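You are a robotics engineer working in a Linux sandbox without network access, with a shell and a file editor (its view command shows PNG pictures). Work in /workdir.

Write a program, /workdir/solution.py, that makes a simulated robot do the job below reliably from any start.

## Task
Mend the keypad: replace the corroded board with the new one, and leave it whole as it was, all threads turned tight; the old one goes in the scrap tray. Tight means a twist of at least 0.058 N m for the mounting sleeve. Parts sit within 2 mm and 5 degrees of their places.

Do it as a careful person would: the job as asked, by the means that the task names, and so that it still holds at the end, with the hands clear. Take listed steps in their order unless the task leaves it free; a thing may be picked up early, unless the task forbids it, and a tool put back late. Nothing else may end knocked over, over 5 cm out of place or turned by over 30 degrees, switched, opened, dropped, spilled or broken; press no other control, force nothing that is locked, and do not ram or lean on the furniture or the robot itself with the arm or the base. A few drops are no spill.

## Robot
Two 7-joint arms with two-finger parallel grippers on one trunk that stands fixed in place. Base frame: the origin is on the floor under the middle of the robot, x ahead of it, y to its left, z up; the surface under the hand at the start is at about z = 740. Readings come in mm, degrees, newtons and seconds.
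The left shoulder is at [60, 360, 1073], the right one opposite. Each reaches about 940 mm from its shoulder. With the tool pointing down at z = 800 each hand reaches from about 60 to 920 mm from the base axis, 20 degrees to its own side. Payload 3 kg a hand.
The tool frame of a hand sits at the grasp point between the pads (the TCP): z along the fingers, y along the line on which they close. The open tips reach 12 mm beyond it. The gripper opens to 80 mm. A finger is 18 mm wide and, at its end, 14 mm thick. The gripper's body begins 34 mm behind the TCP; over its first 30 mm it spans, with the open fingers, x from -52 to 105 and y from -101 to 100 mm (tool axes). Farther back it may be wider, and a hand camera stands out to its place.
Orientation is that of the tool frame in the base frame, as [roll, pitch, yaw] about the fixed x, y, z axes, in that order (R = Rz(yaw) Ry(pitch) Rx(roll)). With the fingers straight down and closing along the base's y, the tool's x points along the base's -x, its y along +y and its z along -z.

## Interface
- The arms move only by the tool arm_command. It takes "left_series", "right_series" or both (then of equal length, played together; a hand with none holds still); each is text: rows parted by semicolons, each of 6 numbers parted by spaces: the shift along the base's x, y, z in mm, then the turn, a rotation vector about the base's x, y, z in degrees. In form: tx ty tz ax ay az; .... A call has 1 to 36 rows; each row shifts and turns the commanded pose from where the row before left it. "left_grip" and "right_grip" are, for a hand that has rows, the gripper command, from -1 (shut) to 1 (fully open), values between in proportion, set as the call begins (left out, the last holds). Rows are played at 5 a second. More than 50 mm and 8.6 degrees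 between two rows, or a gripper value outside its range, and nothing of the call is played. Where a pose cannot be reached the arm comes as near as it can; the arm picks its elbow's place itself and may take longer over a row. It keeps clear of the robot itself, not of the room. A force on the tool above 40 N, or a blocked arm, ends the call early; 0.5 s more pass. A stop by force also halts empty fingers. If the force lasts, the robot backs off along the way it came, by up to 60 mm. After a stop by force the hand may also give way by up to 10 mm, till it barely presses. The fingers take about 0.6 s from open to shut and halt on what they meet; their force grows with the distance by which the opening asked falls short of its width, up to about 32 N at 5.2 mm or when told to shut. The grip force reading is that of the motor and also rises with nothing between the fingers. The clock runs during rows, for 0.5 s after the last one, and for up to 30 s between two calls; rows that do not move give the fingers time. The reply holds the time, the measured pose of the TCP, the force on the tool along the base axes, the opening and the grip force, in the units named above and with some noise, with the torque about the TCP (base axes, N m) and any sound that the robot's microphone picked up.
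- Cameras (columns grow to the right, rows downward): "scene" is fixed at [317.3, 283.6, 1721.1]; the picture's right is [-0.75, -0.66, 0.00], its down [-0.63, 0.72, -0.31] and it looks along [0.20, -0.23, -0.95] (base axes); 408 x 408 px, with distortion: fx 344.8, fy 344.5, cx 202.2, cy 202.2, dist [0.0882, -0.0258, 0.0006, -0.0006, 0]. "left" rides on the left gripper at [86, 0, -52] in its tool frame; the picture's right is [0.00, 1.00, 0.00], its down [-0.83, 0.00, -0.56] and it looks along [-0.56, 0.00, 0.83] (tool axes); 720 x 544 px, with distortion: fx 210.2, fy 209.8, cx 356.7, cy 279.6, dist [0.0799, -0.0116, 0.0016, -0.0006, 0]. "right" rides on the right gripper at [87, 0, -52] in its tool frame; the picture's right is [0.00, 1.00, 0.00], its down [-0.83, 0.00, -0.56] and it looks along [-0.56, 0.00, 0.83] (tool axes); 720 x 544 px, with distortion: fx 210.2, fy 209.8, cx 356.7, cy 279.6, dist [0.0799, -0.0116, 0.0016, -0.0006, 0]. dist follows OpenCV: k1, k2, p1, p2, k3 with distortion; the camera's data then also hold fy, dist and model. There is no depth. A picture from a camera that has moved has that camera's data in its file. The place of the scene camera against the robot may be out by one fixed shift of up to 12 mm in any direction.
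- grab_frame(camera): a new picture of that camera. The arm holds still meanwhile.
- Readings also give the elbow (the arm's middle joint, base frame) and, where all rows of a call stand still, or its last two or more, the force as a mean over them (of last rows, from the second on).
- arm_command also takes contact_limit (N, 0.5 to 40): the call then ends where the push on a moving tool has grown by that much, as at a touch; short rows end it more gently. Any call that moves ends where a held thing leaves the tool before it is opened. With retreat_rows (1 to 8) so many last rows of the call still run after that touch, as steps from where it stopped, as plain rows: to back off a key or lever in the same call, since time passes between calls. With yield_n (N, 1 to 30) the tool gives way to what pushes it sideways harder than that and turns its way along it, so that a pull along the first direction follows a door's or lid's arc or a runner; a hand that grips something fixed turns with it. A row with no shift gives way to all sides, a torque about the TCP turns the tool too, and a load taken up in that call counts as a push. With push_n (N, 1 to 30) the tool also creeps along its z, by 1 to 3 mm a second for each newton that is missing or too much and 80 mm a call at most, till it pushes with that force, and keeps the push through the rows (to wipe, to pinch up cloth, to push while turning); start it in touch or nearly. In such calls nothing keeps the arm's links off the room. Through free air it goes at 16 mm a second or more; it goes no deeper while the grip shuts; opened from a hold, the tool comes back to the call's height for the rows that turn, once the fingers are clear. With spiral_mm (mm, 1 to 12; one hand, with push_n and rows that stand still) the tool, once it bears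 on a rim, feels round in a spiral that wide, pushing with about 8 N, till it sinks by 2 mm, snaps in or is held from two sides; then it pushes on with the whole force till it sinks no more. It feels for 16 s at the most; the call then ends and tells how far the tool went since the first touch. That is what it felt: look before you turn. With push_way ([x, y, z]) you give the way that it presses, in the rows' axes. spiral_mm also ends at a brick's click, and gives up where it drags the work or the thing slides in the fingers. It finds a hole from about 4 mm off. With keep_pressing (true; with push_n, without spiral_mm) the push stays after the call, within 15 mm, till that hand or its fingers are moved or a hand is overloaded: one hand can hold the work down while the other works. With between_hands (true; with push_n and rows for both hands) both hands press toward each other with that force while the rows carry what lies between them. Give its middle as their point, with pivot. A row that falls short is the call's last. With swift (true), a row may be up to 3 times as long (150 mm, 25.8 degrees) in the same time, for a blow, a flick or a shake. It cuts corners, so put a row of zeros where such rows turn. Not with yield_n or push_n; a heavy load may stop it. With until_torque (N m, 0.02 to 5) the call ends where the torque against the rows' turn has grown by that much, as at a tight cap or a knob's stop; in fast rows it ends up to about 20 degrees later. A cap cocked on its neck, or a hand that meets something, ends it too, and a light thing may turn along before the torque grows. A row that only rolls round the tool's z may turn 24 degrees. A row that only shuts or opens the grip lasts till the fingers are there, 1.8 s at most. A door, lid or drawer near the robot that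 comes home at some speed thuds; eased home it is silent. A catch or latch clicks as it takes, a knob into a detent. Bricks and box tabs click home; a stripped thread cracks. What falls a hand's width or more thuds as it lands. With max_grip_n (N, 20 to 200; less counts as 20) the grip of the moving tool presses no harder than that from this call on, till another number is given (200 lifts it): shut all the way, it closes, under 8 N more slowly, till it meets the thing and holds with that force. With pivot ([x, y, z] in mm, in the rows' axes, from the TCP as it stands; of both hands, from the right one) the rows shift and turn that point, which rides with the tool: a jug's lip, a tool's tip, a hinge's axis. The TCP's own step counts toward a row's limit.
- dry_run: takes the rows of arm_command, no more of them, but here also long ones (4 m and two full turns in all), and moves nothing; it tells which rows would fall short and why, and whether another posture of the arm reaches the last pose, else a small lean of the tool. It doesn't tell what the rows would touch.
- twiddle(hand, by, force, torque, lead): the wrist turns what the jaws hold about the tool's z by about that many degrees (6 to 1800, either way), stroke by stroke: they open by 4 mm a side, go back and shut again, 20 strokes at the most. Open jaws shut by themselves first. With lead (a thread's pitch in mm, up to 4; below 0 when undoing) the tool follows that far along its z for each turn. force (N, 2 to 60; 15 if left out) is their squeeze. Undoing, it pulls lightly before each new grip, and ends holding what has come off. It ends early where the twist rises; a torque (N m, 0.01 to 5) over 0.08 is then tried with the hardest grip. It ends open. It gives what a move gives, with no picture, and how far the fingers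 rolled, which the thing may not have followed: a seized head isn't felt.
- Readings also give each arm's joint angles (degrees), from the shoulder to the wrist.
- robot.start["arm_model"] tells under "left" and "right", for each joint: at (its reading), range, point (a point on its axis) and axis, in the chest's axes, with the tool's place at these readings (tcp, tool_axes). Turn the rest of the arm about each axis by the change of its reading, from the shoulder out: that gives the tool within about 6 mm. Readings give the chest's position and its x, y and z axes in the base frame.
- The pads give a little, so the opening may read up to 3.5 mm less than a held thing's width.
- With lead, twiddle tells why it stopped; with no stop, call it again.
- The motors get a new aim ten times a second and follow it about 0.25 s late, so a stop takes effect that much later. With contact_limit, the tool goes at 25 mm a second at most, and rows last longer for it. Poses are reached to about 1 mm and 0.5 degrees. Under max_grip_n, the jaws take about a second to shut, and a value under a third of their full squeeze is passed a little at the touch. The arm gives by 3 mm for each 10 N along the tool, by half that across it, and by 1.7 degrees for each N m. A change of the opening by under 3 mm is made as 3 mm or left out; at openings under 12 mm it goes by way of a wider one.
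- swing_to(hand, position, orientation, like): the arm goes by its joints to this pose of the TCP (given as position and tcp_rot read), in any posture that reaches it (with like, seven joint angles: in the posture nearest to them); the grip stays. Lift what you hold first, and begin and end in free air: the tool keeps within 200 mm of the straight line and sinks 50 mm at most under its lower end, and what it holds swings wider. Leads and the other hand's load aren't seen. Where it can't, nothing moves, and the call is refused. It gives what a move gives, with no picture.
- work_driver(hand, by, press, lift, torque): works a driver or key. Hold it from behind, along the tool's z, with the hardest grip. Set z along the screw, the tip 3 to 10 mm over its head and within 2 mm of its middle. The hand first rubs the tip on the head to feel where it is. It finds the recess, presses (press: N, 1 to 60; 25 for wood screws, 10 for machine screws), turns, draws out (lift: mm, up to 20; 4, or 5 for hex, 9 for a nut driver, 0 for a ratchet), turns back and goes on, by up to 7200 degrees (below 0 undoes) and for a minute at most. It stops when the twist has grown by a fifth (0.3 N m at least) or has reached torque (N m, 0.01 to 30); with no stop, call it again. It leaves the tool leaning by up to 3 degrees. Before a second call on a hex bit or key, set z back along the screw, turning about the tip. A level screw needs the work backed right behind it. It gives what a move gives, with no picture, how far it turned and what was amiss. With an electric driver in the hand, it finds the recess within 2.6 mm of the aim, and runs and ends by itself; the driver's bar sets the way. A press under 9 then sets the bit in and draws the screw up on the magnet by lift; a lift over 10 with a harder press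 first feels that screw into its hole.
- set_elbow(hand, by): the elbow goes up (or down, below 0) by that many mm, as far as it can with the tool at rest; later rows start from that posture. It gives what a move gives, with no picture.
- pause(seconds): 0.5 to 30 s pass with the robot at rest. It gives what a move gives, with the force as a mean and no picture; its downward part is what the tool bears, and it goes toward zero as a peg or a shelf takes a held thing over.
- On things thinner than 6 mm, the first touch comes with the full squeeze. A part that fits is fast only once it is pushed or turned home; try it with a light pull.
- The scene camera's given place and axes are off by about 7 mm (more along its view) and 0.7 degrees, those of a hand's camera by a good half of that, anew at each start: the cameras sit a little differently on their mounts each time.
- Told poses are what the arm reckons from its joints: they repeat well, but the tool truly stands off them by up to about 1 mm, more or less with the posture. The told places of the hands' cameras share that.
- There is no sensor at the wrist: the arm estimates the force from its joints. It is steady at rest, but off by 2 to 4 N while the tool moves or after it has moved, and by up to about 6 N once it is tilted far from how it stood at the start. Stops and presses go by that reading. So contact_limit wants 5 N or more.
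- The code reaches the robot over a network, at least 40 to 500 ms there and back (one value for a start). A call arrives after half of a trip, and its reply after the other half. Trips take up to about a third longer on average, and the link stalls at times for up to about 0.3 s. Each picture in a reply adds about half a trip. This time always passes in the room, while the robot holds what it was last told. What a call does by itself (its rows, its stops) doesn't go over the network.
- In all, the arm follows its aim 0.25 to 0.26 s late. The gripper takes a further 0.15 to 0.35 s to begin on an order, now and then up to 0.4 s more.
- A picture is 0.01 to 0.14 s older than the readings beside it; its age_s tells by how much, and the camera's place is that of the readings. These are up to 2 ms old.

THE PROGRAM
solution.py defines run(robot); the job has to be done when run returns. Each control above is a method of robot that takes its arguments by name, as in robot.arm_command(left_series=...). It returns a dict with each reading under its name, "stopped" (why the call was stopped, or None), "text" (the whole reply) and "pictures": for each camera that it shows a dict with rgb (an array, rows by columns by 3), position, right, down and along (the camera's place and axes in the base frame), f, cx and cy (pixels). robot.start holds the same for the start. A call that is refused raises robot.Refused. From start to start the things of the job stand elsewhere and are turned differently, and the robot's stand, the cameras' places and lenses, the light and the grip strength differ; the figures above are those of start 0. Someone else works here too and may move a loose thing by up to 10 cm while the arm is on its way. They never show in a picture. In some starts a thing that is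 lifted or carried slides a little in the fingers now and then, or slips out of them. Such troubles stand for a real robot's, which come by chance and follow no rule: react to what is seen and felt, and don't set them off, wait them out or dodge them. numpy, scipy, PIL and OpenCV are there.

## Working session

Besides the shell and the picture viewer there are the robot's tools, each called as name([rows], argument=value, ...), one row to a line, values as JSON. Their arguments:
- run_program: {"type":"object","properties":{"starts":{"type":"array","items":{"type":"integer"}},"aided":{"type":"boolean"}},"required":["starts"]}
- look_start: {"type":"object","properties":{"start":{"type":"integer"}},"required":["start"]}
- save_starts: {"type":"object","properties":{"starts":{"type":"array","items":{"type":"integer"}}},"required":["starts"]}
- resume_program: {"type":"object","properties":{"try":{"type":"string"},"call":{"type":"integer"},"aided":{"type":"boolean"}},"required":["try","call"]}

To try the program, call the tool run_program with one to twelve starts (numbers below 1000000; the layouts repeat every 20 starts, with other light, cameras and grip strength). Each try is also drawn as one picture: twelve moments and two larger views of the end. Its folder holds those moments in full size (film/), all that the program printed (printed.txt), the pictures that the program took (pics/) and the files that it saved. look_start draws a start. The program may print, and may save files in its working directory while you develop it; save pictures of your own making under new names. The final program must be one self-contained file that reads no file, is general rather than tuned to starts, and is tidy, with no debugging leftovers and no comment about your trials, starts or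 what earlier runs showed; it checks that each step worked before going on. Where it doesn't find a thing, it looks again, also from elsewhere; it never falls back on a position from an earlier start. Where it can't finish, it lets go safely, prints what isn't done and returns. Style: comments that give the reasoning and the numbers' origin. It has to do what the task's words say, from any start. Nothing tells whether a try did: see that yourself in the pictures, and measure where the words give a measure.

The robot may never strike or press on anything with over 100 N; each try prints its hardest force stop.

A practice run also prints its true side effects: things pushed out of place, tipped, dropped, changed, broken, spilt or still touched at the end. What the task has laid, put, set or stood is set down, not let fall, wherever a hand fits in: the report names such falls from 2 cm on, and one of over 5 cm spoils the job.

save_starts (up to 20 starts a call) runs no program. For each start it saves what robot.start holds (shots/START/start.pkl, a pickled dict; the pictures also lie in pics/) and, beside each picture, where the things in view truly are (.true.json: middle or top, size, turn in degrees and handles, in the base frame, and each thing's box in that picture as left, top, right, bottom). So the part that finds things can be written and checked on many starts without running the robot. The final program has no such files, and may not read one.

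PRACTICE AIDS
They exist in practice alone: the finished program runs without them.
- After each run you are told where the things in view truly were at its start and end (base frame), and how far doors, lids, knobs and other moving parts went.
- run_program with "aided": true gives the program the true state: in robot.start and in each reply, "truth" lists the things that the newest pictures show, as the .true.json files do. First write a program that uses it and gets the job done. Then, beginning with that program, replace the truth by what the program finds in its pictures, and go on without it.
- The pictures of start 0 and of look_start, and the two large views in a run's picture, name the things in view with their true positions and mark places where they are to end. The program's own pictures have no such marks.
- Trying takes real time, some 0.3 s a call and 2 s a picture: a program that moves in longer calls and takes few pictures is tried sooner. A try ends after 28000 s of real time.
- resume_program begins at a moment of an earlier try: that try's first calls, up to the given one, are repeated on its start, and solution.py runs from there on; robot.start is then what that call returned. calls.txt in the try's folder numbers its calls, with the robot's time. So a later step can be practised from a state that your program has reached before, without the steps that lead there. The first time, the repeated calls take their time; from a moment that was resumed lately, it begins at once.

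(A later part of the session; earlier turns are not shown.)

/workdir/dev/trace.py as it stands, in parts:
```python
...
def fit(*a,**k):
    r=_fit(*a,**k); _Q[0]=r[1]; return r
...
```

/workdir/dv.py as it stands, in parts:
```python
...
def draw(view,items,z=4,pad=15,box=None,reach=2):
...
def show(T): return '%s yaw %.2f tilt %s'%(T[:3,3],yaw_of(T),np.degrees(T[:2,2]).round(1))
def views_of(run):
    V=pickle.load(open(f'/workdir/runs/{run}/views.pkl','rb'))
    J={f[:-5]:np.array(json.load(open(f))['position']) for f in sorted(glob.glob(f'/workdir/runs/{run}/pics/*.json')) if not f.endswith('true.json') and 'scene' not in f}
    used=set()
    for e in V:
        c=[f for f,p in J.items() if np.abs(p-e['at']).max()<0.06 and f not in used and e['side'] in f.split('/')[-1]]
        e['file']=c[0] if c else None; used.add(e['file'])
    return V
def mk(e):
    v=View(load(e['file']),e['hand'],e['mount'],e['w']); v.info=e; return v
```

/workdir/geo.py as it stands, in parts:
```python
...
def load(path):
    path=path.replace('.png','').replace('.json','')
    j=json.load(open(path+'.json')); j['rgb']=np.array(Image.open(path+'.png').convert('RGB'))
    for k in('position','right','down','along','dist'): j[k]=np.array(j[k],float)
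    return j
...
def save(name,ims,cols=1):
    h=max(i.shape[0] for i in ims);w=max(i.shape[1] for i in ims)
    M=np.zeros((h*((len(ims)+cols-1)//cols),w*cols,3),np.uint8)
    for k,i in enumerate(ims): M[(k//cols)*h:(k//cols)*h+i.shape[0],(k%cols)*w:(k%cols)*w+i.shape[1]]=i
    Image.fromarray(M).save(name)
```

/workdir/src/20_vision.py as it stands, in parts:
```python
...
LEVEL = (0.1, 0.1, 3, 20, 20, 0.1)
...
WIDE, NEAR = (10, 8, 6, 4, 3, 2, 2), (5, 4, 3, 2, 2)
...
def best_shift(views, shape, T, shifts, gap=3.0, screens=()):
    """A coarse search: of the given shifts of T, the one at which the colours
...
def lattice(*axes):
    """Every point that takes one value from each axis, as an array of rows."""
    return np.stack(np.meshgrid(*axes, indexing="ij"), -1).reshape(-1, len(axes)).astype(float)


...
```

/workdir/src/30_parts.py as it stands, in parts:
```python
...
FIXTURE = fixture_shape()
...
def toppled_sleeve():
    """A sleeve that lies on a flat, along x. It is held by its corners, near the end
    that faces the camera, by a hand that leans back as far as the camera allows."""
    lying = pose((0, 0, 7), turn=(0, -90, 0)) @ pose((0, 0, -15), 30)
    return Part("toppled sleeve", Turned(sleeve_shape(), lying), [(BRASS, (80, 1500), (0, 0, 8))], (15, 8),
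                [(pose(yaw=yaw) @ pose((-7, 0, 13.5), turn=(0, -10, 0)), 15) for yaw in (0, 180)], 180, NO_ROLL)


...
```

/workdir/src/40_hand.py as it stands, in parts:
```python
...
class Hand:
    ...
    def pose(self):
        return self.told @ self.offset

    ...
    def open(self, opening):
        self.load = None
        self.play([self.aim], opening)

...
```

```bash
cd /workdir; sed -n 1,330p src/50_job.py
```

```text
# ---------------------------------------------------------------- the job

TRAVEL = 88.0   # an empty hand's height over the bench: its tips clear the sleeves by 16 mm
CARRY = 44.0    # a carried part's: 14 mm over a parked sleeve, and no far way to fall
TIGHT = 0.15    # N m; the task asks for 0.058, and the wrist's reading is coarse
SPARE = 12.0    # how far a carried part keeps above the studs, in case it slides
# Postures, as joint angles. Left to itself, the arm may follow a hand that lies
# over with its wrist underneath, where the forearm would come down on the bench.
WRIST_PLAIN, WRIST_ABOVE = [30, 10, 0, 130, 0, 50, 20], [30, 20, 0, 135, -135, 45, -20]


def hand_points(opening):
    """Points on the outside of a hand: the fingertips and, set 3 mm lower for
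    safety, its body, the camera and its bracket."""
    across = opening / 2 + np.linspace(0, 14, 5)
    return np.vstack([lattice(np.linspace(-9, 9, 5), np.r_[across, -across], [-12, -4, 4]),
                      lattice(np.linspace(-31, 31, 7), np.linspace(-101, 101, 21), [31]),
                      lattice((-104, -86), (-20, 0, 20), [37]), [(52, 0, 31)]])


class Job:
    def __init__(self, robot):
        self.left, self.right = Hand(robot, "left"), Hand(robot, "right")
        self.panel, self.tray = shut_panel(), tray()
        self.sleeves = {side: sleeve(side) for side in STUDS}
        self.plate, self.retainer, self.toppled = plate(), retainer(), toppled_sleeve()
        self.new = board("new board", GREEN, (145, 30, (0.25, 1), (15, 200)))
        self.old = board("corroded board", EITHER, (52, 16, (0.3, 1), (25, 150)))
        self.working = None     # the hand that is over the work
        self.held = None        # the pose in that hand of the part that it holds

    @property
    def bench(self):
        return self.panel.pose[2, 3]

    def over(self, x, y, z, yaw=0.0):
        return self.panel.pose @ pose((x, y, z), yaw)

    def other(self, hand):
        return self.left if hand is self.right else self.right

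    def seated(self, part, seat):
        return np.linalg.norm((part.pose - self.panel.pose @ seat)[:3, 3]) < 6

    # ------------------------------------------------------------ getting about

    def travel(self, hand, T, opening=None):
        """Takes an empty hand up, across and down to T."""
        if self.working not in (None, hand):
            self.rest(self.working)
        self.working = hand
        high = self.bench + TRAVEL
        if apart(hand.aim, T) < 25 and np.linalg.norm(turn_between(hand.aim, T)) < 20:
            high = min(high, hand.aim[2, 3])
        if hand.aim[2, 3] < high - 1:   # the fingers may still be round something
            hand.move(at_height(hand.aim, high))
        if (hand.move(at_height(T, max(T[2, 3], high)), opening=opening)
                or T[2, 3] < high and hand.move(T, pace=5, contact_limit=12)):
            raise Mishap("the hand was stopped on its way")

    def rest(self, hand):
        """Out of the other hand's way, beside the panel."""
        self.working = None
        self.travel(hand, self.over(-130, 400 * hand.sign, 150))
        self.working = None

    def flying(self, part, T):
        """T at the height at which the part is carried there."""
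        studs = apply(inv(T) @ self.panel.pose, [(0, y, 0) for y in STUDS.values()])
        gap = np.linalg.norm(np.maximum(np.abs(studs[:, :2]) - part.half, 0), axis=1).min()
        return at_height(T, self.bench + max(CARRY, STUD_TOP + SPARE - 0.6 * max(gap - 12, 0)))

    def carry(self, hand, part, T):
        """Takes the held part across to T."""
        there = self.flying(part, T) @ inv(self.held)
        here = self.flying(part, levelled(hand.aim @ self.held)) @ inv(self.held)
        across = [self.flying(part, S @ self.held) @ inv(self.held) for S in hand.path(here, there, 12)]
        if hand.move(here, *across, T @ inv(self.held), pace=15):
            raise Mishap("it was stopped on its way")

    def clearance(self, T, opening, part):
        """How far a hand at T stays from all that is known but the part."""
        points = apply(T, hand_points(opening))
        others = [(other.shape, other.pose) for other in (self.tray, self.plate, *self.sleeves.values())
                  if other is not part and other.pose is not None]
        return min(points[:, 2].min() - self.bench + 2,
                   *(shape.clearance(apply(inv(S), points)) for shape, S in [(FIXTURE, self.panel.pose)] + others))

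    # ------------------------------------------------------------ finding things

    def survey(self):
        """Finds the panel, and calibrates each camera over its own sleeve."""
        for hand in (self.left, self.right):
            lookout = pose((420, 240 * hand.sign, BENCH + 240))
            hand.move(at_height(lookout, max(hand.place[2], BENCH + 270)), lookout, opening=80)
            for shift in (0, -40, -80):     # dark things behind the pads can mislead
                if shift:
                    hand.move(pose((shift, 0, 0)) @ lookout)
                if hand.find_pads():
                    break
        for x, y in ((420, 240), (360, 120), (480, 120), (420, 360)):
            self.left.move(pose((x, y, BENCH + 240)))
            found = search([self.left.look()], self.panel, [BENCH], np.arange(-45, 46, 3))
            if found and found[0][1] > 0.5:
                break
        else:
            raise Trouble("the panel is not to be seen")
        self.panel.pose = found[0][0]
        self.working = self.right
        for hand in (self.left, self.right):
            self.calibrate(hand)
        for part, seat in ((self.plate, PLATE_SEAT), (self.retainer, RETAINER_SEAT), (self.old, BOARD_SEAT),
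                           *((self.sleeves[side], SLEEVE_SEATS[side]) for side in STUDS)):
            part.pose = self.panel.pose @ seat

    def calibrate(self, hand):
        for x in (-60, -90, -30):
            self.travel(hand, self.over(x, STUDS[hand.side] / 2, 130))
            found = search([hand.look()], self.panel, [self.bench], yaw_of(self.panel.pose) + np.arange(-3, 4))
            if not found or found[0][1] < 0.5:
                continue
            self.panel.pose, views = found[0][0], []
            for yaw, opening in ((-120, 80), (-30, 50), (60, 26)):
                hand.move(self.over(0, STUDS[hand.side], 100, yaw * hand.sign), opening=opening)
                views.append(hand.look())
            T = hand.calibrate(views, self.panel.shape, self.panel.pose)
            if T is not None:
                self.panel.pose = T
                return
        raise Trouble(f"the {hand.side} camera cannot be calibrated")

    def track_panel(self, view, shape, screens=()):
        """The panel has 2 mm of play in its fixture, and each arm errs in its own
        way, so it is measured afresh from wherever a hand is about to work."""
        T, share = fit([view], shape, self.panel.pose, (0.7, 0.7, 3, 30, 30, 2), (8, 6) + NEAR, screens)
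        good = share > 0.5 and apart(T, self.panel.pose) < 6 and abs(T[2, 3] - self.bench) < 3
        if good:
            self.panel.pose = levelled(T)
        return good

    def recognise(self, view, part, T, screens=()):
        """The part's pose if it is within a few millimetres of T, else None."""
        level, small = T[2, 3], part.small
        screens = [*screens, (FIXTURE, self.panel.pose)] if small else screens
        T, share = fit([view], part.shape, T, part.give, WIDE, screens)
        if tilt_of(T) < (8 if small else 2):    # within the fit's own scatter
            if small and abs(T[2, 3] - level) < 3:
                # A sleeve is too small to show its distance to better than 1 mm.
                sight = apply(T, part.cues[0][2]) - view.eye
                T = pose(sight * (level - T[2, 3]) / sight[2]) @ T
            T, share = fit([view], part.shape, levelled(T), LEVEL, NEAR, screens)
        return T if share > 0.55 else None

    def possible(self, part, T):
        """Whether the part can lie at T. A sleeve is not to be mixed up with its twin,
        the fixture's yellow label, or its picture in the leaflet beyond the panel."""
        height, top = T[2, 3] - self.bench, 60
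        if part.small:
            middle = apply(inv(self.panel.pose) @ T, [part.cues[0][2]])
            twins = [twin.pose for twin in self.sleeves.values() if twin.pose is not None]
            if middle[0, 0] > 120 or FIXTURE.clearance(middle) < 3 or any(apart(T, twin) < 12 for twin in twins):
                return False
            top = 48 if FIXTURE.clearance(middle * (1, 1, 0)) < 5 else 16
        return -4 < height < top and tilt_of(T) < 60

    def seek(self, part, hand, near):
        """Looks for the part from above the pose near, then from all round; each
        time in two views, since one does not tell how far off a thing is."""
        x, y, _ = apply(inv(self.panel.pose), near[:3, 3])
        other = self.other(hand)
        lookouts = [(hand, min(x, 40) - 20, y, 140), (hand, -150, y, 210),
                    (hand, -20, 280 * hand.sign, 210), (hand, -130, 0, 210), (hand, 50, y, 150),
                    (other, -130, 250 * other.sign, 210), (hand, -150, 380 * hand.sign, 210)]
        forms, part.pose = [part, self.toppled] if part.small else [part], None
        for looker, x, y, z in lookouts:
            stands = [self.over(x, y + side, z) for side in (-40, 40)]
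            if not all(looker.reaches(T) for T in stands):
                continue
            views = []
            for T in stands:
                self.travel(looker, T, 80)
                views.append(looker.look())
            found = [(share, T, form) for form in forms
                     for T, share in search(views, form, self.bench + np.array([0, 14, 28, 40]),
                                            screens=[(FIXTURE, self.panel.pose)], radius=300)
                     if share > 0.6 and self.possible(form, T)]
            if found:
                _, T, form = max(found, key=lambda item: item[0])
                form.pose = T
                if form is self.toppled:
                    self.stand_up(hand, part)
                return
        raise Trouble(f"the {part.name} is not to be found")

    def reserve(self, hand, part, x, y):
        """Finds the part a spot on the bare bench before the panel, near (x, y)."""
        if part.spot is not None:
            return
        taken = [other.outline(T) for other in (self.panel, *self.sleeves.values(), self.plate, self.retainer)
                 for T in (other.pose, other.spot) if other is not part and T is not None]
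        places = lattice(np.arange(BENCH_EDGE + 20 + part.half[0], -60, 5), np.arange(-350, 400, 5), [0])
        spots = [self.over(*p) for p in sorted(places, key=lambda p: np.hypot(p[0] - x, p[1] - y))]
        # 10 mm to spare; a sleeve needs more, being narrower than the fingers.
        half = np.maximum(np.add(part.half, 10), (22, 30))
        for look_y in (y, 200 * hand.sign):
            self.travel(hand, self.over(-130, look_y, 200), 80)
            room = Plan(hand.look(), self.bench).room(taken)
            part.spot = next((T for T in spots if hand.reaches(T) and room(T, half)), None)
            if part.spot is not None:
                return
        raise Trouble(f"there is no room for the {part.name}")

    # ------------------------------------------------------------ handling parts

    def choose_grasp(self, hand, part, goal):
        """A hand and a grasp that the wrist allows at both ends: the given hand if
        it can, clear of all else, upright, and turned least, away from the leaflet."""
        grasps = list(part.grasps)
        if tilt_of(part.pose) > 10:     # the pads can take a leaning part somewhat askew
            grasps += [(raised(grasp, 2.5) @ pose(turn=(0, pitch, 0)), width)
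                       for grasp, width in part.grasps for pitch in (15, -15)]

        def cost(choice):
            arm, grasp, width = choice
            ends = [part.pose @ grasp] + ([] if part.small else [goal @ grasp])
            if not all(arm.reaches(T) for T in ends):
                return np.inf
            turns = sum((yaw_of(T) / 90) ** 2 + max(abs(arm.winding(T)) - 100, 0) / 50 + (tilt_of(T) / 20) ** 2
                        for T in ends)
            tight = max(2 - self.clearance(ends[0], width + 6, part), 0)
            return 30 * (arm is not hand) + turns + 8 * min(tight, 2) + tight + 10 * (grasp is part.tried)
        best = min(((arm, *grasp) for arm in (self.left, self.right) for grasp in grasps), key=cost)
        if cost(best) == np.inf:
            raise Trouble(f"the {part.name} is out of reach")
        return best

    def approach(self, hand, part, goal):
        """Brings a hand just over the part, which may have been moved since it was
        last seen, and returns that hand with its grasp."""
        for _ in range(4):
            hand, grasp, width = self.choose_grasp(hand, part, goal)
            self.travel(hand, part.pose @ raised(grasp, 28), width + 6)
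            T = self.recognise(hand.look(), part, part.pose)
            if T is None:
                raise Lost("it is not where it was")
            near = apart(T, part.pose) < 5 and np.linalg.norm(turn_between(T, part.pose)) < 8
            part.pose = T
            if near:
                return hand, grasp, width
        raise Mishap("it does not lie still")

    def grip(self, hand, part, grasp, width):
        hand.settle(part.pose @ raised(grasp, 13))
        up = part.pose[:3, 2]
        if hand.feel(-13 * up, 7):
            if (hand.place - (part.pose @ grasp)[:3, 3]) @ up > 2.5:
                part.tried = grasp
                raise Mishap("the fingers met something")
            hand.move(pose(0.7 * up) @ hand.aim, free=False)
        hand.shut()
        if abs(hand.opening - width) > 2.2:
            part.tried = grasp
            raise Mishap("the fingers did not close on its handle")
        hand.load = width
        # Closing centres the handle between the pads and squares it to them.
        off = (inv(hand.pose) @ part.pose @ grasp)[:3, 3]
        self.held = pose((off[0], 0, off[2])) @ inv(grasp)

    def check_hold(self, hand, part):
        """Looks where the part is in the hand now. It may have slid down or tipped
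        between the pads, and a sleeve may be held by its corners."""
        view, fits = hand.look(), []
        for pitch, drop, yaw in product((0, 10, -10, 22, -22), (0, 5, 10), (0, 30, 15, -15)[:4 if part.period == 60 else 1]):
            guess = raised(pose(turn=(0, pitch, 0)) @ self.held, -drop) @ pose(yaw=yaw)

            def terms(x):
                return [(view, part.shape, view.hand @ moved(x) @ guess)]
            x = adjust(terms, (0.5, 1.5, 0.5, 1.5, 0.4, 1.0), WIDE)
            # So near the camera, edges are blurred and glare hides some of them.
            match = Match(*terms(x)[0], 3)
            share = (match.hits() + match.hits(1.8)) / 2 / max(25, match.count)
            fits.append((share + 0.05 * (not fits), moved(x) @ guess))
            if share > 0.75:
                break
        share, held = max(fits, key=lambda item: item[0])
        if share < 0.5:
            raise Mishap("it has shifted in the fingers")
        self.held = held
        return view

    def fetch(self, hand, part, goal):
        """Picks the part up, straight to the height at which it is carried."""
        hand, grasp, width = self.approach(hand, part, goal)
        if part is self.retainer and self.seated(part, RETAINER_SEAT):
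            self.unclip(grasp, width)
        else:
            self.grip(hand, part, grasp, width)
            if any(self.seated(part, seat) for seat in SLEEVE_SEATS.values()):
                self.unscrew(hand, part)
        start = hand.aim
        rise = max(self.flying(part, start @ self.held)[2, 3] - (start @ self.held)[2, 3], 5)
        if hand.feel((0, 0, min(rise, 18)), 15):
            self.put_back(hand, start, "it sticks")
        hand.move(raised(start, rise), pace=15)
        self.check_hold(hand, part)
        return hand

    def put_back(self, hand, T, why):
        """Gives up a part that does not come away, leaving it where it was."""
        hand.move(T, pace=2, free=False)
        self.let_go(hand)
        raise Mishap(why)

    def aimed(self, part, goal):
        """The goal; for a sleeve, turned so that the hand ends at yaw 0."""
        return pose(goal[:3, 3], yaw_of(self.held)) if part.period == 60 else goal

    def set_down(self, hand, part, goal):
        goal = self.aimed(part, goal)
        self.carry(hand, part, raised(goal, 16))
        self.check_hold(hand, part)
        hand.move(raised(goal, 7) @ inv(self.held))
        if not hand.feel((0, 0, -14)):
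            raise Mishap("it finds nothing to stand on")
        part.pose = pose((*(hand.pose @ self.held)[:2, 3], goal[2, 3]), yaw_of(goal))
        self.let_go(hand)
        self.confirm(hand, part, 8)
```

```bash
cd /workdir; sed -n 330,600p src/50_job.py; cat dv.py t30.py t31.py
```

```text
    def let_go(self, hand):
        """Opens no wider than the housing has room for, and draws the fingers out."""
        if hand.squeeze > 5:
            hand.open(hand.opening + 7)
        hand.move(raised(hand.aim, 28), pace=15)

    def insert(self, hand, part, seat, top, landmarks):
        """Lowers the part to its seat over pins or studs whose tips are at the height top."""
        lead = top - seat[2, 3]
        self.carry(hand, part, raised(self.aimed(part, self.panel.pose @ seat), lead + SPARE))
        for _ in range(4):
            view = self.check_hold(hand, part)
            if landmarks is not None:
                self.track_panel(view, landmarks, [(part.shape, view.hand @ self.held)])
            goal = self.aimed(part, self.panel.pose @ seat) @ inv(self.held)
            hand.settle(raised(goal, lead + 3))
            hand.feel((0, 0, -lead - 7))
            if hand.place[2] - goal[2, 3] > 3:
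                hand.play([hand.aim] * 5, push_n=6, spiral_mm=3, push_way=[0, 0, -1])
            if hand.place[2] - goal[2, 3] < 3:
                part.pose = self.aimed(part, self.panel.pose @ seat)
                return
            hand.move(at_height(hand.aim, goal[2, 3] + lead + SPARE), pace=8)
        raise Mishap("it does not go on")

    def confirm(self, hand, part, within):
        """Looks whether the part lies where it was left."""
        goal = part.pose
        part.pose = T = self.recognise(hand.look(), part, goal)
        slack = 2 if part.small else 0      # a sleeve that is upside down slides a little lower
        if T is None or apart(T, goal) > within + slack or abs(T[2, 3] - goal[2, 3]) > 3 + slack or tilt_of(T) > 3:
            raise Mishap("it does not lie where it should")

    def lay_down(self, hand, part):
        """A sleeve's ends look alike, but only one is threaded. It is let go on the
        bench beyond its tipping point (28 degrees), with its foot toward the robot:
        that is the end which stand_up takes and turns uppermost."""
        hand = self.fetch(hand, part, part.spot)
        self.carry(hand, part, raised(self.aimed(part, part.spot), 25))
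        hand.move(hand.aim @ pose(turn=(0, 40, 0)))
        hand.feel((0, 0, -36))
        hand.open(30)

    def stand_up(self, hand, part):
        """Takes the toppled sleeve by one end and stands it on the back plate, within
        10 degrees of upright. Only there, with its body beyond the plate's edge and its
        camera on top, can the hand lie over so far."""
        hand, grasp, width = self.approach(hand, self.toppled, None)
        self.grip(hand, self.toppled, grasp, width)
        foot = self.over(-14, 65 if hand is self.left else -60, SLEEVE_SEAT)
        T = foot @ pose(yaw=180) @ pose(turn=(0, 70, 0)) @ pose((-21, 0, 3))
        high = pose((-80, 0, 115)) @ T      # a swing may sink by 50 mm
        hand.move(raised(hand.aim, 10), at_height(hand.aim, self.bench + 75), pose(high[:3, 3]), pace=15)
        hand.swing(high, WRIST_ABOVE)
        try:
            if hand.move(raised(T, 45), raised(T, 10), pace=15) or not hand.feel((0, 0, -20)):
                raise Mishap("it finds nothing to stand on")
            hand.open(hand.opening + 12)
        finally:
            with suppress(Lost):
                hand.move(raised(T, 45), high, pace=15)
            hand.swing(pose(high[:3, 3]), WRIST_PLAIN)
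        self.seek(part, hand, foot)

    def put_aside(self, hand, part):
        """Empties the hand after a mishap; what it holds goes on the bench."""
        if hand.load:
            part.pose = None
            with suppress(Mishap):
                self.carry(hand, part, raised(self.aimed(part, part.spot), 25))
        if hand.load:
            with suppress(Lost):
                hand.feel((0, 0, self.bench + 8 - hand.place[2]))
        self.let_go(hand)

    def park(self, hand, part, x, y):
        """Lays a part on the bench, unless it has come to lie at its spot already."""
        self.reserve(hand, part, x, y)
        if np.linalg.norm((part.pose - part.spot)[:3, 3]) > 10 or tilt_of(part.pose) > 3:
            self.set_down(self.fetch(hand, part, part.spot), part, part.spot)

    def mount(self, hand, part, seat, top, landmarks):
        hand = self.fetch(hand, part, self.panel.pose @ seat)
        hand.sounds = ""
        self.insert(hand, part, seat, top, landmarks)
        if part is self.retainer:
            self.clip(hand)
        self.let_go(hand)
        self.confirm(hand, part, 2.5)

    # ------------------------------------------------------------ the retainer's push fit

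    def unclip(self, grasp, width):
        """The retainer holds on harder than the housing weighs, so the left hand
        presses on both rims while the right one pulls. It stands as near as the
        hands' brackets allow, leaning away, and presses a little toward the
        fixture's end, whose friction helps."""
        left, right = self.left, self.right
        lean = pose(turn=(-20, 0, 0)) @ pose(yaw=-90)
        try:
            left.move(self.over(0, 160, 110) @ lean, self.over(0, 48, 58) @ lean, opening=56, pace=25)
            if not left.feel((0, 0, -22)):
                raise Mishap("the housing's rim is not where it should be")
            way = self.panel.pose[:3, :3] @ (0, -0.42, -0.91)
            left.play([left.aim] * 8, push_n=30, push_way=way.round(3).tolist(), keep_pressing=True)
            seen = self.recognise(right.look(), self.retainer, self.retainer.pose)
            self.retainer.pose = self.retainer.pose if seen is None else seen
            self.grip(right, self.retainer, grasp, width)
            start, low = right.aim, right.place[2]
            for _ in range(14):
                if right.move(raised(right.aim, 1.5), free=False) or right.place[2] > low + 3:
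                    break
            # The arm lags its aim by 1 mm for each 2 N: a loose retainer follows
            # closely, the whole housing only under some 20 N.
            if right.place[2] < low + 3 or (right.aim[2, 3] - start[2, 3]) - (right.place[2] - low) > 4:
                self.put_back(right, start, "it does not come off")
        finally:
            left.move(left.pose @ pose((0, 0, 25)), self.over(0, 160, 110) @ lean,
                      self.over(-130, 400, 150), pace=25)

    def clip(self, hand):
        """Presses the retainer home in steps of about 2 N, until it snaps in. Its
        tab is near one end, so the hand also tips a little toward the other."""
        tip = pose(turn=0.3 * self.panel.pose[:3, 0])[:3, :3]
        for _ in range(20):
            if "snap" in hand.sounds or np.linalg.norm(hand.force) > 35:    # the robot stops at 40 N
                break
            T = raised(hand.aim, -1.0)
            T[:3, :3] = tip @ T[:3, :3]
            hand.move(T, free=False)
        hand.move(hand.pose, free=False)
        if "snap" not in hand.sounds:
            self.let_go(hand)
            raise Mishap("it does not snap home")

    # ------------------------------------------------------------ threads

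    def unscrew(self, hand, part):
        """Ends with the sleeve in the hand, off its thread."""
        hand.load = None
        for _ in range(4):
            if "come off" in hand.twiddle(-1800, force=60)[1]:
                break
        else:
            raise Mishap("it does not come off its thread")
        hand.shut()
        hand.load, self.held = 14, inv(part.grasps[2][0])
        # The panel is so light that a sleeve which still held would lift it unfelt.
        start = hand.aim
        hand.move(raised(start, 2), free=False)
        view = hand.look()
        screens = [(part.shape, view.hand @ self.held)]
        T, share = max((fit([view], CLOSED, raised(self.panel.pose, z), LOOSE, WIDE, screens) for z in (0, 6)),
                       key=lambda item: item[1])
        foot = apply(inv(self.panel.pose), part.pose[:3, 3])
        if share > 0.5 and apply(T, foot)[2] > part.pose[2, 3] + 3.5:
            self.put_back(hand, raised(start, -4), "the panel comes along")

    def screw(self, hand):
        part, seat = self.sleeves[hand.side], SLEEVE_SEATS[hand.side]
        self.mount(hand, part, raised(seat, THREAD), STUD_TOP, CLOSED)
        hand, grasp, width = self.approach(hand, part, part.pose)
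        self.grip(hand, part, grasp, width)
        hand.load, turns, tight = None, 0, False
        for _ in range(6):
            by, why = hand.twiddle(1800, force=20, torque=TIGHT)
            turns += by / 360
            # Tight is what meets the torque again at once in a fresh grip.
            tight = "torque" in why and by < 15
            if tight or turns > THREAD / PITCH + 1.5 and not why:
                break
        self.let_go(hand)
        part.pose = pose((*part.pose[:2, 3], self.bench + SLEEVE_SEAT), yaw_of(hand.aim))
        if not tight and not why:
            self.lay_down(hand, part)
            raise Lost("it spins without taking the thread, so it goes on by its other end")
        if not tight or turns < THREAD / PITCH - 1.5:
            raise Mishap("it jams before it is home")
        self.confirm(hand, part, 4)

    # ------------------------------------------------------------ the steps

    def look_at_housing(self, hand, y):
        for x, z in ((0, 66), (-20, 100), (20, 130)):
            self.travel(hand, self.over(x, y, z), 60)
            if self.track_panel(hand.look(), housing_shape()):
                return
        raise Trouble("the housing does not lie in its fixture")

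    def remove_retainer(self):
        self.look_at_housing(self.right, -70)
        self.park(self.right, self.retainer, -185, 0)

    def scrap_old_board(self):
        old, tray = self.old, self.tray
        self.reserve(self.left, old, -190, -100)
        self.seek(tray, self.left, self.over(0, 290, 0))
        goal = pose((*tray.pose[:2, 3], self.bench + TRAY_FLOOR), wrap(yaw_of(tray.pose), 180))
        hand = self.fetch(self.left, old, goal)
        self.carry(hand, old, self.flying(old, goal))
        view = self.check_hold(hand, old)
        if self.recognise(view, tray, tray.pose, [(old.shape, view.hand @ self.held)]) is None:
            raise Mishap("the scrap tray is no longer there")
        self.set_down(hand, old, goal)

    def fit_new_board(self):
        self.reserve(self.right, self.new, -190, -100)
        self.look_at_housing(self.right, -70)
        if self.new.pose is None:
            self.seek(self.new, self.right, self.over(-70, -250, 0))
        self.mount(self.right, self.new, BOARD_SEAT, PIN_TOP, housing_shape())

    def fit_retainer(self):
        self.mount(self.right, self.retainer, RETAINER_SEAT, PIN_TOP + 3, housing_shape())

    def fit_plate(self):
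        self.look_at_housing(self.left, 15)
        self.mount(self.left, self.plate, PLATE_SEAT, STUD_TOP, None)

    def steps(self):
        """Each step's name, the part that it handles, and what does it."""
        left, right, sleeves = self.left, self.right, self.sleeves
        return [("find the panel", self.panel, self.survey),
                ("take off the right sleeve", sleeves["right"], lambda: self.park(right, sleeves["right"], -185, 90)),
                ("take off the left sleeve", sleeves["left"], lambda: self.park(left, sleeves["left"], -185, 160)),
                ("take off the back plate", self.plate, lambda: self.park(left, self.plate, -105, 75)),
                ("take out the retainer", self.retainer, self.remove_retainer),
                ("put the corroded board in the scrap tray", self.old, self.scrap_old_board),
                ("put in the new board", self.new, self.fit_new_board),
                ("put back the retainer", self.retainer, self.fit_retainer),
                ("put back the back plate", self.plate, self.fit_plate),
                ("screw the left sleeve tight", sleeves["left"], lambda: self.screw(left)),
                ("screw the right sleeve tight", sleeves["right"], lambda: self.screw(right))]

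    def attempt(self, part, step):
        """Runs the step, and begins it afresh after a mishap."""
        for again in range(8):
            try:
                if again and self.working:
                    self.put_aside(self.working, part)
                    if part.pose is None:
                        self.seek(part, self.working, self.working.pose)
                return step()
            except (Mishap, self.left.robot.Refused) as mishap:
                print(f"{part.name}: {mishap}")
                if isinstance(mishap, Lost):
                    part.pose = None
        raise Trouble(f"the {part.name} keeps going wrong")


def run(robot):
    job = Job(robot)
    steps = job.steps()
    for done, (_, part, step) in enumerate(steps):
        try:
            job.attempt(part, step)
        except Exception as trouble:    # whatever it is, the hand must not be left holding
            print(f"Stopped: {trouble}. Not done: " + "; ".join(name for name, _, _ in steps[done:]))
            if job.working:
                with suppress(Trouble, robot.Refused):
                    job.put_aside(job.working, part)
            break
    else:
        print("The keypad is mended.")
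    if job.working:
        with suppress(Trouble, robot.Refused):
            job.rest(job.working)
import glob, json, pickle, os, time, sys
_src=''.join(open(f).read() for f in sorted(glob.glob('/workdir/src/*.py')))
exec(compile(_src,'solution_src','exec'))
from PIL import Image
from geo import load, save
np.set_printoptions(precision=2,suppress=True,linewidth=160)
class FakeRobot:
    def __init__(s,start): s.start=start; s.next=None
    def grab_frame(s,camera): return dict(pictures={camera:s.next})
def view_of(hand,pic,w):
    hand.robot.next=pic; hand.opening=w; return hand.look()
def draw(view,items,z=4,pad=15,box=None,reach=2):
    ms=[Match(view,it[0],it[1],reach,*it[2:]) for it in items]
    if box is None:
        P=np.vstack([m.pixel for m in ms]) if sum(m.count for m in ms) else np.array([[0,0],[700,500]])
        box=(max(0,int(P[:,0].min())-pad),max(0,int(P[:,1].min())-pad),min(720,int(P[:,0].max())+pad),min(544,int(P[:,1].max())+pad))
    l,t,r,b=box
    im=cv2.resize(np.clip(view.image[t:b,l:r],0,255).astype(np.uint8),None,fx=z,fy=z,interpolation=cv2.INTER_CUBIC)
    for m in ms:
        for p,o,w in zip(m.pixel,m.off,m.weight):
            q=((p-(l,t)+0.5)*z-0.5)
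            cv2.circle(im,(int(round(q[0])),int(round(q[1]))),1,(0,255,255) if abs(o)<0.9 and w>0.3 else (255,0,255),-1)
    return im
def ortho(view,T,x0,x1,y0,y1,z,s=6,grid=10,gain=1):
    xs=np.arange(x1,x0,-1/s); ys=np.arange(y1,y0,-1/s)
    X,Y=np.meshgrid(xs,ys,indexing='ij'); P=apply(T,np.stack([X,Y,np.full(X.shape,z)],-1))
    im=view.sample(view.project(P)); im=np.clip(255*(np.maximum(im,0)/255)**(1/gain),0,255).astype(np.uint8)
    for x in np.arange(np.ceil(x0/grid)*grid,x1,grid):
        r=int(round((x1-x)*s)); cv2.putText(im,'%d'%x,(2,r+4),0,0.4,(255,255,0),1)
        for y in np.arange(np.ceil(y0/grid)*grid,y1,grid): cv2.circle(im,(int(round((y1-y)*s)),r),1,(0,255,255),-1)
    for y in np.arange(np.ceil(y0/grid)*grid,y1,grid):
        k=int(round((y1-y)*s)); cv2.putText(im,'%d'%y,(k-10,12),0,0.4,(255,255,0),1)
    return im
def show(T): return '%s yaw %.2f tilt %s'%(T[:3,3],yaw_of(T),np.degrees(T[:2,2]).round(1))
def views_of(run):
    V=pickle.load(open(f'/workdir/runs/{run}/views.pkl','rb'))
    J={f[:-5]:np.array(json.load(open(f))['position']) for f in sorted(glob.glob(f'/workdir/runs/{run}/pics/*.json')) if not f.endswith('true.json') and 'scene' not in f}
    used=set()
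    for e in V:
        c=[f for f,p in J.items() if np.abs(p-e['at']).max()<0.06 and f not in used and e['side'] in f.split('/')[-1]]
        e['file']=c[0] if c else None; used.add(e['file'])
    return V
def mk(e):
    v=View(load(e['file']),e['hand'],e['mount'],e['w']); v.info=e; return v
from dv import *
run=sys.argv[1]; V=views_of(run); ims=[]
for k in map(int,sys.argv[2:]):
    ims.append(np.clip(mk(V[k]).image,0,255).astype(np.uint8))
ims+=[0*ims[0]]*(len(ims)%2)
Image.fromarray(np.vstack([np.hstack(ims[i:i+2]) for i in range(0,len(ims),2)])).save('tmp_a.png')
from dv import *
V=views_of('019_start0'); views=[mk(V[5]),mk(V[6])]
st=pickle.load(open('runs/019_start0/state_0.pkl','rb')); P=st['parts']['panel'][0]
tp=toppled_sleeve()
steps = np.arange(-8, 8.1, 1.0); shifts = lattice(steps, steps, [0])
spot=Plan(views[0],748).spots(*tp.cues[0][:2])[0]
for yaw in range(0,180,10):
    T=pose(spot,yaw)@inv(pose((0,0,8)))
    s,B=best_shift(views,tp.shape,T,shifts,1.2,screens=[(FIXTURE,P)])
    F,q=fit(views,tp.shape,B,tp.give,(3,3,2,2),[(FIXTURE,P)])
    print(yaw,'%.1f'%s,show(B),'->',show(F),'%.2f'%q)
```

```bash
cd /workdir; python t30.py 031_start10 30 31 32 33; cp tmp_a.png tmp_b.png; python t30.py 031_start8 46 47 48 49; cat dev/torture.py dev/x7.py dev/trace.py
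```

```text
# ======== dev: let parts fall in mid-carry
SLIP={}      # part name (last word) -> chance
_rng=[None]; _done=set(); _STEP=['']
_carry=Job.carry
def _slipping_carry(self,hand,part,T):
    if _rng[0] is None: _rng[0]=np.random.default_rng(int(abs(hand.mount[0,3])*1e4)+SEED)
    key=(_STEP[0],part.name); rng=_rng[0]
    if key in _done or part is self.toppled: return _carry(self,hand,part,T)
    _done.add(key)
    if rng.random()>=SLIP.get(part.name.split()[-1],0): return _carry(self,hand,part,T)
    play=hand.play
    def cut(poses,*a,**k):
        del hand.play
        n=len(poses); at=int(np.clip(n*(FRACTION or rng.random()**2*0.9),1,n-2))
        play(poses[:at],*a,**k); w=hand.opening; hand.load=None
        play(poses[at:at+3],w+4); hand.shut(); hand.look()
        note('   ## DROPPED',part.name,'at',apply(inv(self.panel.pose),(poses[at]@self.held)[:3,3]),'->',_truth_near(part,hand.pose))
        print('DROP',part.name)
        raise Lost('dropped')
    hand.play=cut
    return _carry(self,hand,part,T)
Job.carry=_slipping_carry
_att2=Job.attempt
def _attempt2(self,part,step):
    _STEP[0]=id(step); return _att2(self,part,step)
Job.attempt=_attempt2
SEED=0; FRACTION=None
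SLIP={'sleeve':0.6,'plate':0.6,'retainer':0.6,'board':0.6}; SEED=2


# ======== dev tracing
_NAMES={'toppled sleeve':'mounting sleeve','left sleeve':'mounting sleeve','right sleeve':'mounting sleeve','back plate':'plate','retainer':'retainer','new board':'new board','corroded board':'corroded','scrap tray':'tray'}
def _truth_near(part,T):
    c=[t for t in _TRUTH[0] if 'centre' in t and _NAMES.get(part.name,'?') in t['name']]
    if not c or T is None: return [(t['centre'],t['yaw'],t['tilt']) for t in c]
    t=min(c,key=lambda t:np.linalg.norm(np.array(t['centre'])-T[:3,3])); return (t['centre'],t['yaw']+90,t['tilt'])
def _trace(name,fmt):
    f=getattr(Job,name)
    def g(self,*a,**k):
        r=f(self,*a,**k); note('   ##',name,fmt(self,r,*a,**k)); return r
    setattr(Job,name,g)
_sh=lambda T:'None' if T is None else show(T)
_trace('recognise',lambda s,r,view,part,T,*a,**k:'%s exp %s got %s q%.2f T%s'%(part.name,_sh(T),_sh(r),_Q[0],_truth_near(part,T)))
_ch=Job.check_hold
def _check_hold(self,hand,part):
    was=self.held
    try: return _ch(self,hand,part)
    finally:
        t=_truth_near(part,hand.pose@was); true=''
        if isinstance(t,tuple):
            mid={'back plate':7.75,'retainer':5.2}.get(part.name,15 if part.period==60 else 6)
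            true='true-est %s yaw %.0f tilt %d'%((inv(hand.pose)[:3,:3]@(t[0]-apply(hand.pose@self.held,(0,0,mid)))).round(1),wrap(t[1]-yaw_of(hand.pose@self.held),part.period),t[2])
        note('   ## hold',part.name,'was',_sh(was),'now',_sh(self.held),true)
Job.check_hold=_check_hold
_trace('track_panel',lambda s,r,*a,**k:'%s %s q%.2f'%(r,_sh(s.panel.pose),_Q[0]))
_search=search
def search(views,part,*a,**k):
    import time; t=time.process_time(); r=_search(views,part,*a,**k); best=[]
    for T,q in r:
        if len(best)<3 and all(np.linalg.norm((T-B)[:3,3])>4 or np.linalg.norm(turn_between(T,B))>15 and part.period>60 for B,_ in best): best.append((T,q))
    note('   ## search',part.name,'%d in %.0fs'%(len(r),time.process_time()-t),' | '.join('%s q%.2f'%(show(T),q) for T,q in best),'T',_truth_near(part,r[0][0] if r else None)); return r
_trace('reserve',lambda s,r,hand,part,*a:_sh(inv(s.panel.pose)@part.spot))
_trace('calibrate',lambda s,r,hand:'%s %s'%(_sh(s.panel.pose),hand.offset[:2,3]))
_Q=[0]; _fit=fit
def fit(*a,**k):
    r=_fit(*a,**k); _Q[0]=r[1]; return r
_steps=Job.steps
def _logged(self):
    def wrapd(name,part,step):
        def go():
            note('=====',name,_N[0]); 
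            robot=self.left.robot; self.left.robot=self.right.robot=None
            r=[self.left.reply,self.right.reply]; self.left.reply=self.right.reply=None
            pickle.dump(_state(self),open('state_%d.pkl'%_N[0],'wb'))
            self.left.robot=self.right.robot=robot; self.left.reply,self.right.reply=r
            return step()
        return name,part,go
    return [wrapd(*s) for s in _steps(self)]
def _state(job):
    return dict(hands={h.side:{k:v for k,v in vars(h).items() if k not in('robot','reply')} for h in(job.left,job.right)},
                parts={p.name:(p.pose,p.spot) for p in(job.panel,job.tray,job.plate,job.retainer,job.new,job.old,*job.sleeves.values())},working=job.working and job.working.side)
Job.steps=_logged
_att=Job.attempt
def _attempt(self,part,step):
    try: return _att(self,part,step)
    except Exception: note(traceback.format_exc()); raise
Job.attempt=_attempt
```

View /workdir/tmp_b.png

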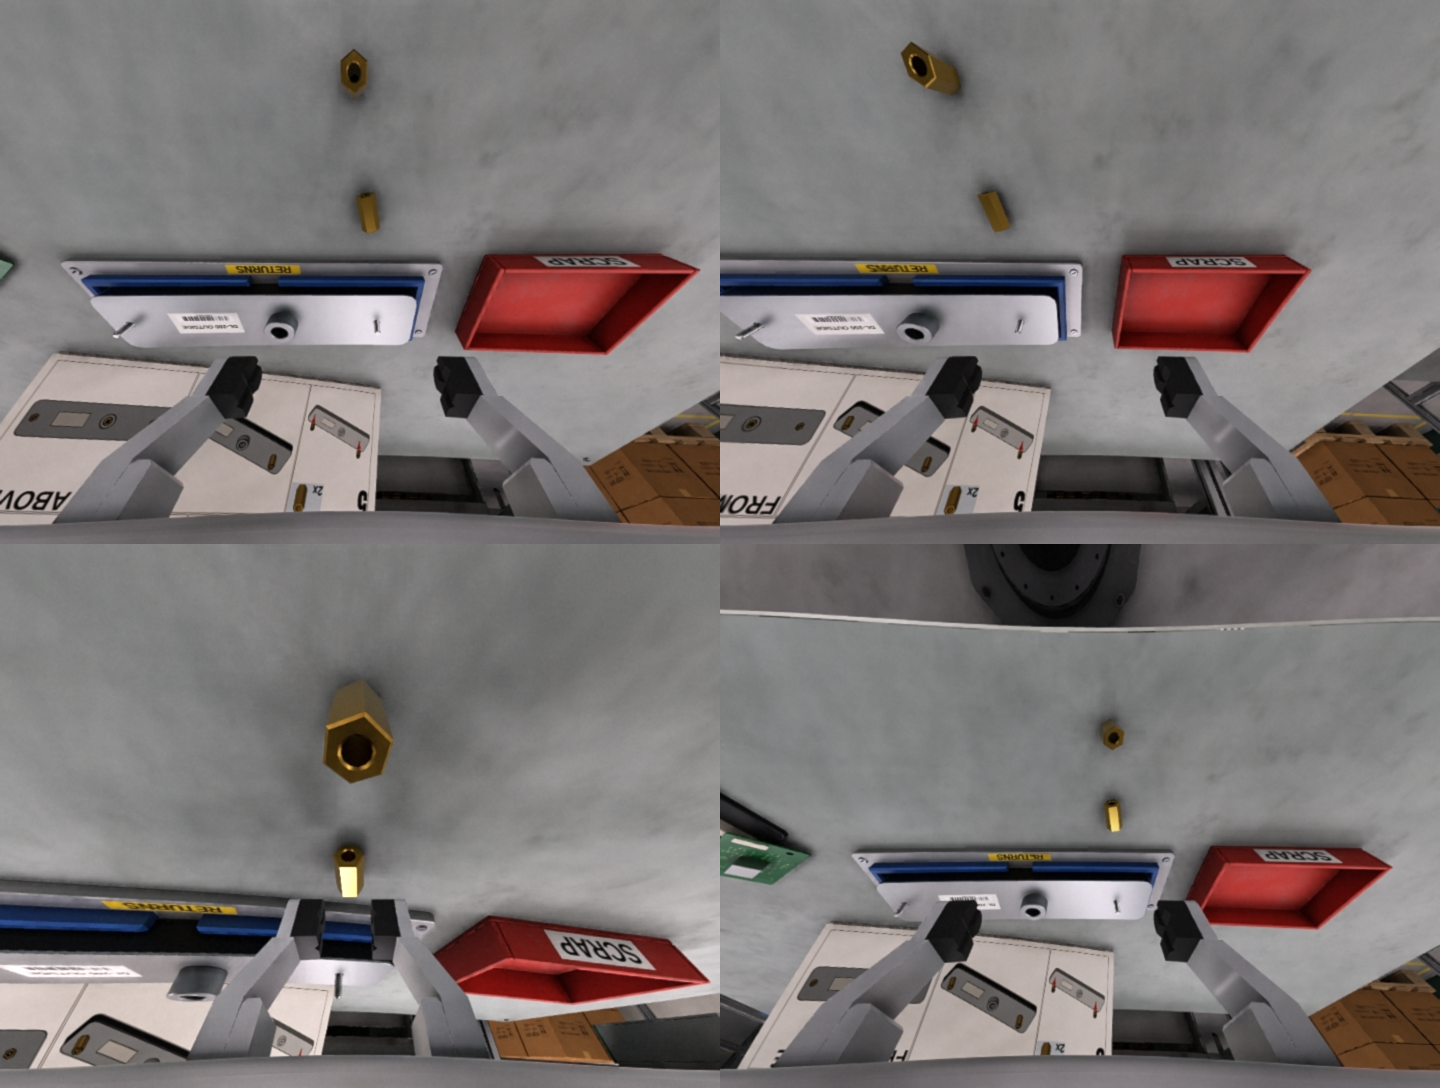

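View /workdir/tmp_a.png

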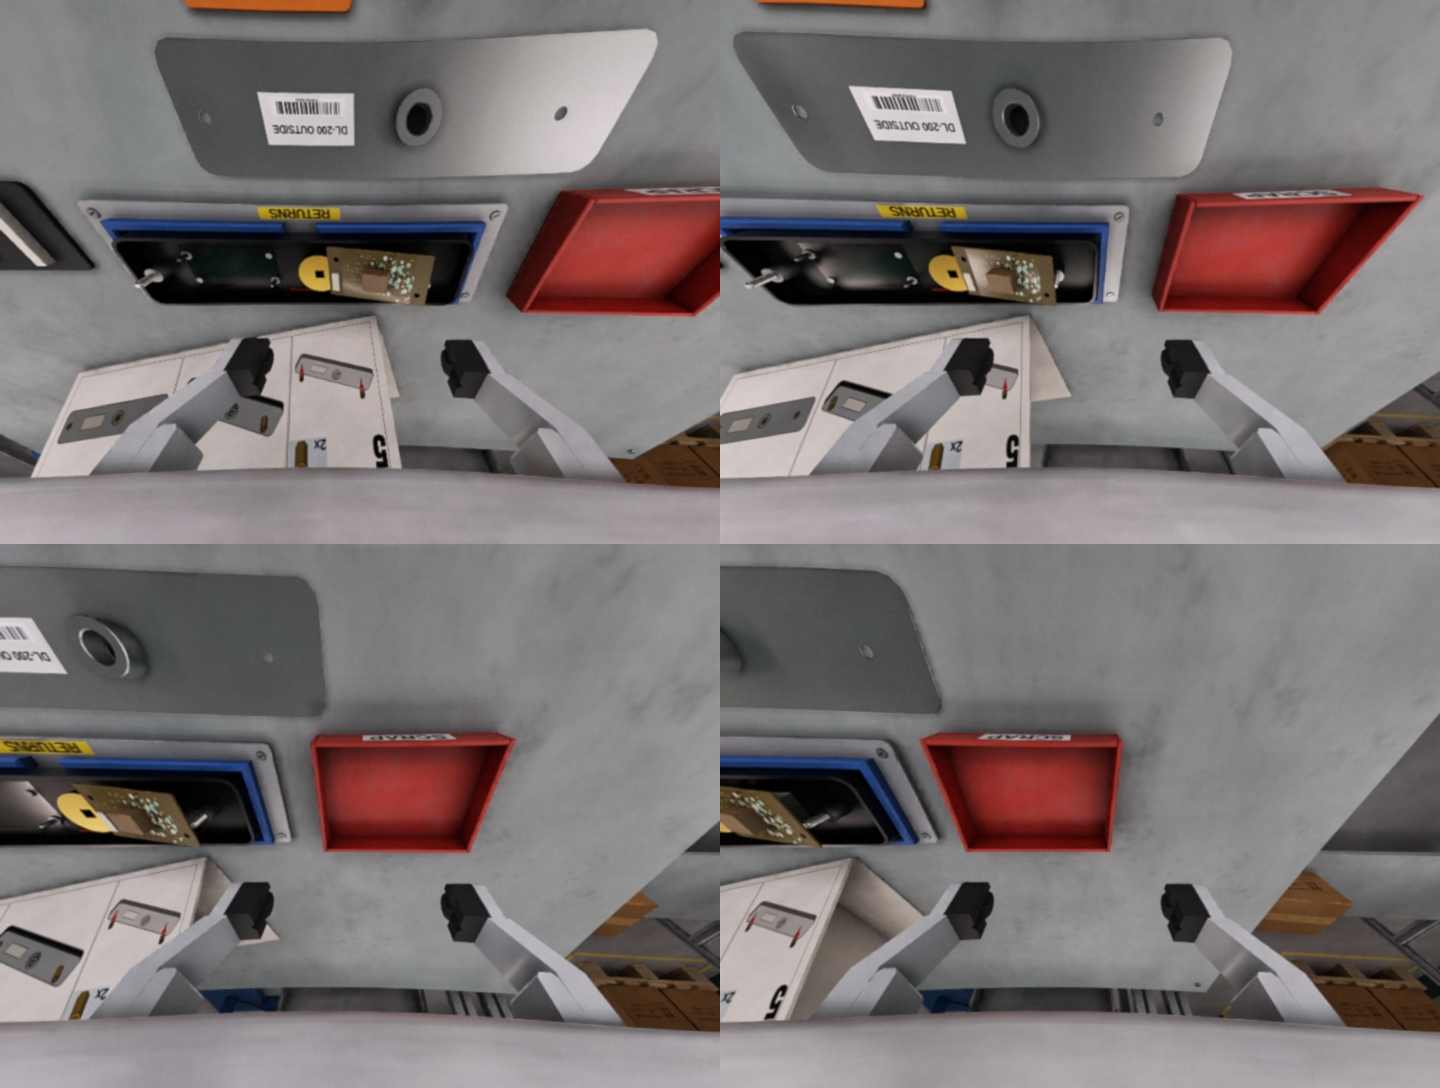

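```bash
cd /workdir; ls runs/031_start10 | tr '\n' ' '; grep -n "## search toppled\|## recognise toppled" runs/031_start10/log.txt | cut -c1-260 | head -8; grep -n "## search corr" runs/031_start8/log.txt | cut -c1-330 | head
```

```text
calls.txt film film.png log.txt pics printed.txt solution.py state_0.pkl state_24.pkl state_68.pkl state_84.pkl views.pkl 63:   ## search toppled sleeve 45 in 6s [392.17 -74.89 740.09] y171.63 t[ 1.3 -0.2] q0.92 | [432.45 -20.36 767.86] y88.72 t[-0.  -0.3] q0.72 | [442.42   0.36 736.68] y65.48 t[0.7 2. ] q0.64 T ([394.0, -75.0, 747.0], -8.0, 90)
67:   ## recognise toppled sleeve exp [392.17 -74.89 740.09] y171.63 t[ 1.3 -0.2] got [391.83 -74.98 740.14] y171.87 t[ 0. -0.] q0.95 T([394.0, -75.0, 747.0], -8.0, 90)
84:   ## search toppled sleeve 57 in 7s [521.19 165.72 739.15] y172.91 t[-5.4  1. ] q0.97 | [ 688.28 -231.19  753.21] y43.81 t[3.8 3.8] q0.92 | [ 658.76 -219.91  767.63] y44.64 t[1.7 1.7] q0.88 T ([495.0, 112.0, 784.0], 0.0, 0)
142:   ## search toppled sleeve 36 in 5s [387.76 101.04 738.99] y11.13 t[1.  0.2] q0.82 | [444.42  -1.27 738.93] y100.10 t[ 0.1 -0.4] q0.73 | [385.71 104.4  746.78] y11.86 t[0.1 0. ] q0.73 T []
146:   ## recognise toppled sleeve exp [387.76 101.04 738.99] y11.13 t[1.  0.2] got None q0.54 T[]
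154:   ## search toppled sleeve 36 in 4s [387.57 101.29 740.12] y12.54 t[1.  0.2] q0.94 | [443.99  -9.47 736.95] y88.69 t[0.  0.1] q0.90 | [441.64  -0.74 738.67] y103.46 t[ 1.3 -5.2] q0.84 T []
158:   ## recognise toppled sleeve exp [387.57 101.29 740.12] y12.54 t[1.  0.2] got None q0.52 T[]
166:   ## search toppled sleeve 36 in 4s [388.66 101.52 738.53] y12.61 t[0.7 0.1] q0.93 | [444.33  -8.06 738.22] y80.70 t[0.3 1.7] q0.80 | [441.68   3.48 750.3 ] y93.54 t[ 0.1 -2.5] q0.73 T []
226:   ## search corroded board 28 in 5s [537.64  43.92 746.86] y14.83 t[ 40.3 -15.6] q0.68 | [555.32  33.64 740.69] y21.75 t[-4.4  0.6] q0.54 | [548.32  45.92 760.37] y0.39 t[ -3.7 -10.8] q0.53 T ([542.0, 67.0, 781.0], 0.0, 13)
```

```bash
cd /workdir; cat > t33.py <<'E'
from dv import *
V=views_of('031_start10'); v=mk(V[32])
st=pickle.load(open('runs/031_start10/state_84.pkl','rb')); P=st['parts']['panel'][0]
tp=toppled_sleeve(); T0=pose((387.57,101.29,740.12),12.54); sc=[(FIXTURE,P)]
ims=[]
box=(310,280,390,370)
ims.append(draw(v,[(tp.shape,T0,sc)],z=6,box=box))
for R in (WIDE,NEAR,(3,3,2,2)):
    T,q=fit([v],tp.shape,T0,tp.give,R,sc); print(show(T),q); ims.append(draw(v,[(tp.shape,T,sc)],z=6,box=box))
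steps=np.arange(-6,6.1,1.0)
s,B=best_shift([v],tp.shape,T0,lattice(steps,steps,[0]),1.5,sc); T,q=fit([v],tp.shape,B,LEVEL,(3,3,2,2),sc); print(s,show(B),show(T),q)
Image.fromarray(np.hstack(ims)).save('tmp_a.png')
E
python t33.py
```

```text
[399.62 104.18 734.14] yaw 10.73 tilt [0.4 0.1] 0.5162708204442804
[386.6  101.02 741.33] yaw 11.85 tilt [1.  0.2] 0.9400285599448464
[386.61 101.02 741.33] yaw 11.87 tilt [1.  0.2] 0.922042507691817
17.387012782241356 [387.57 101.29 740.12] yaw 12.54 tilt [0. 0.] [388.26 101.29 740.28] yaw 11.99 tilt [-0.  0.] 0.9389718350497159
```

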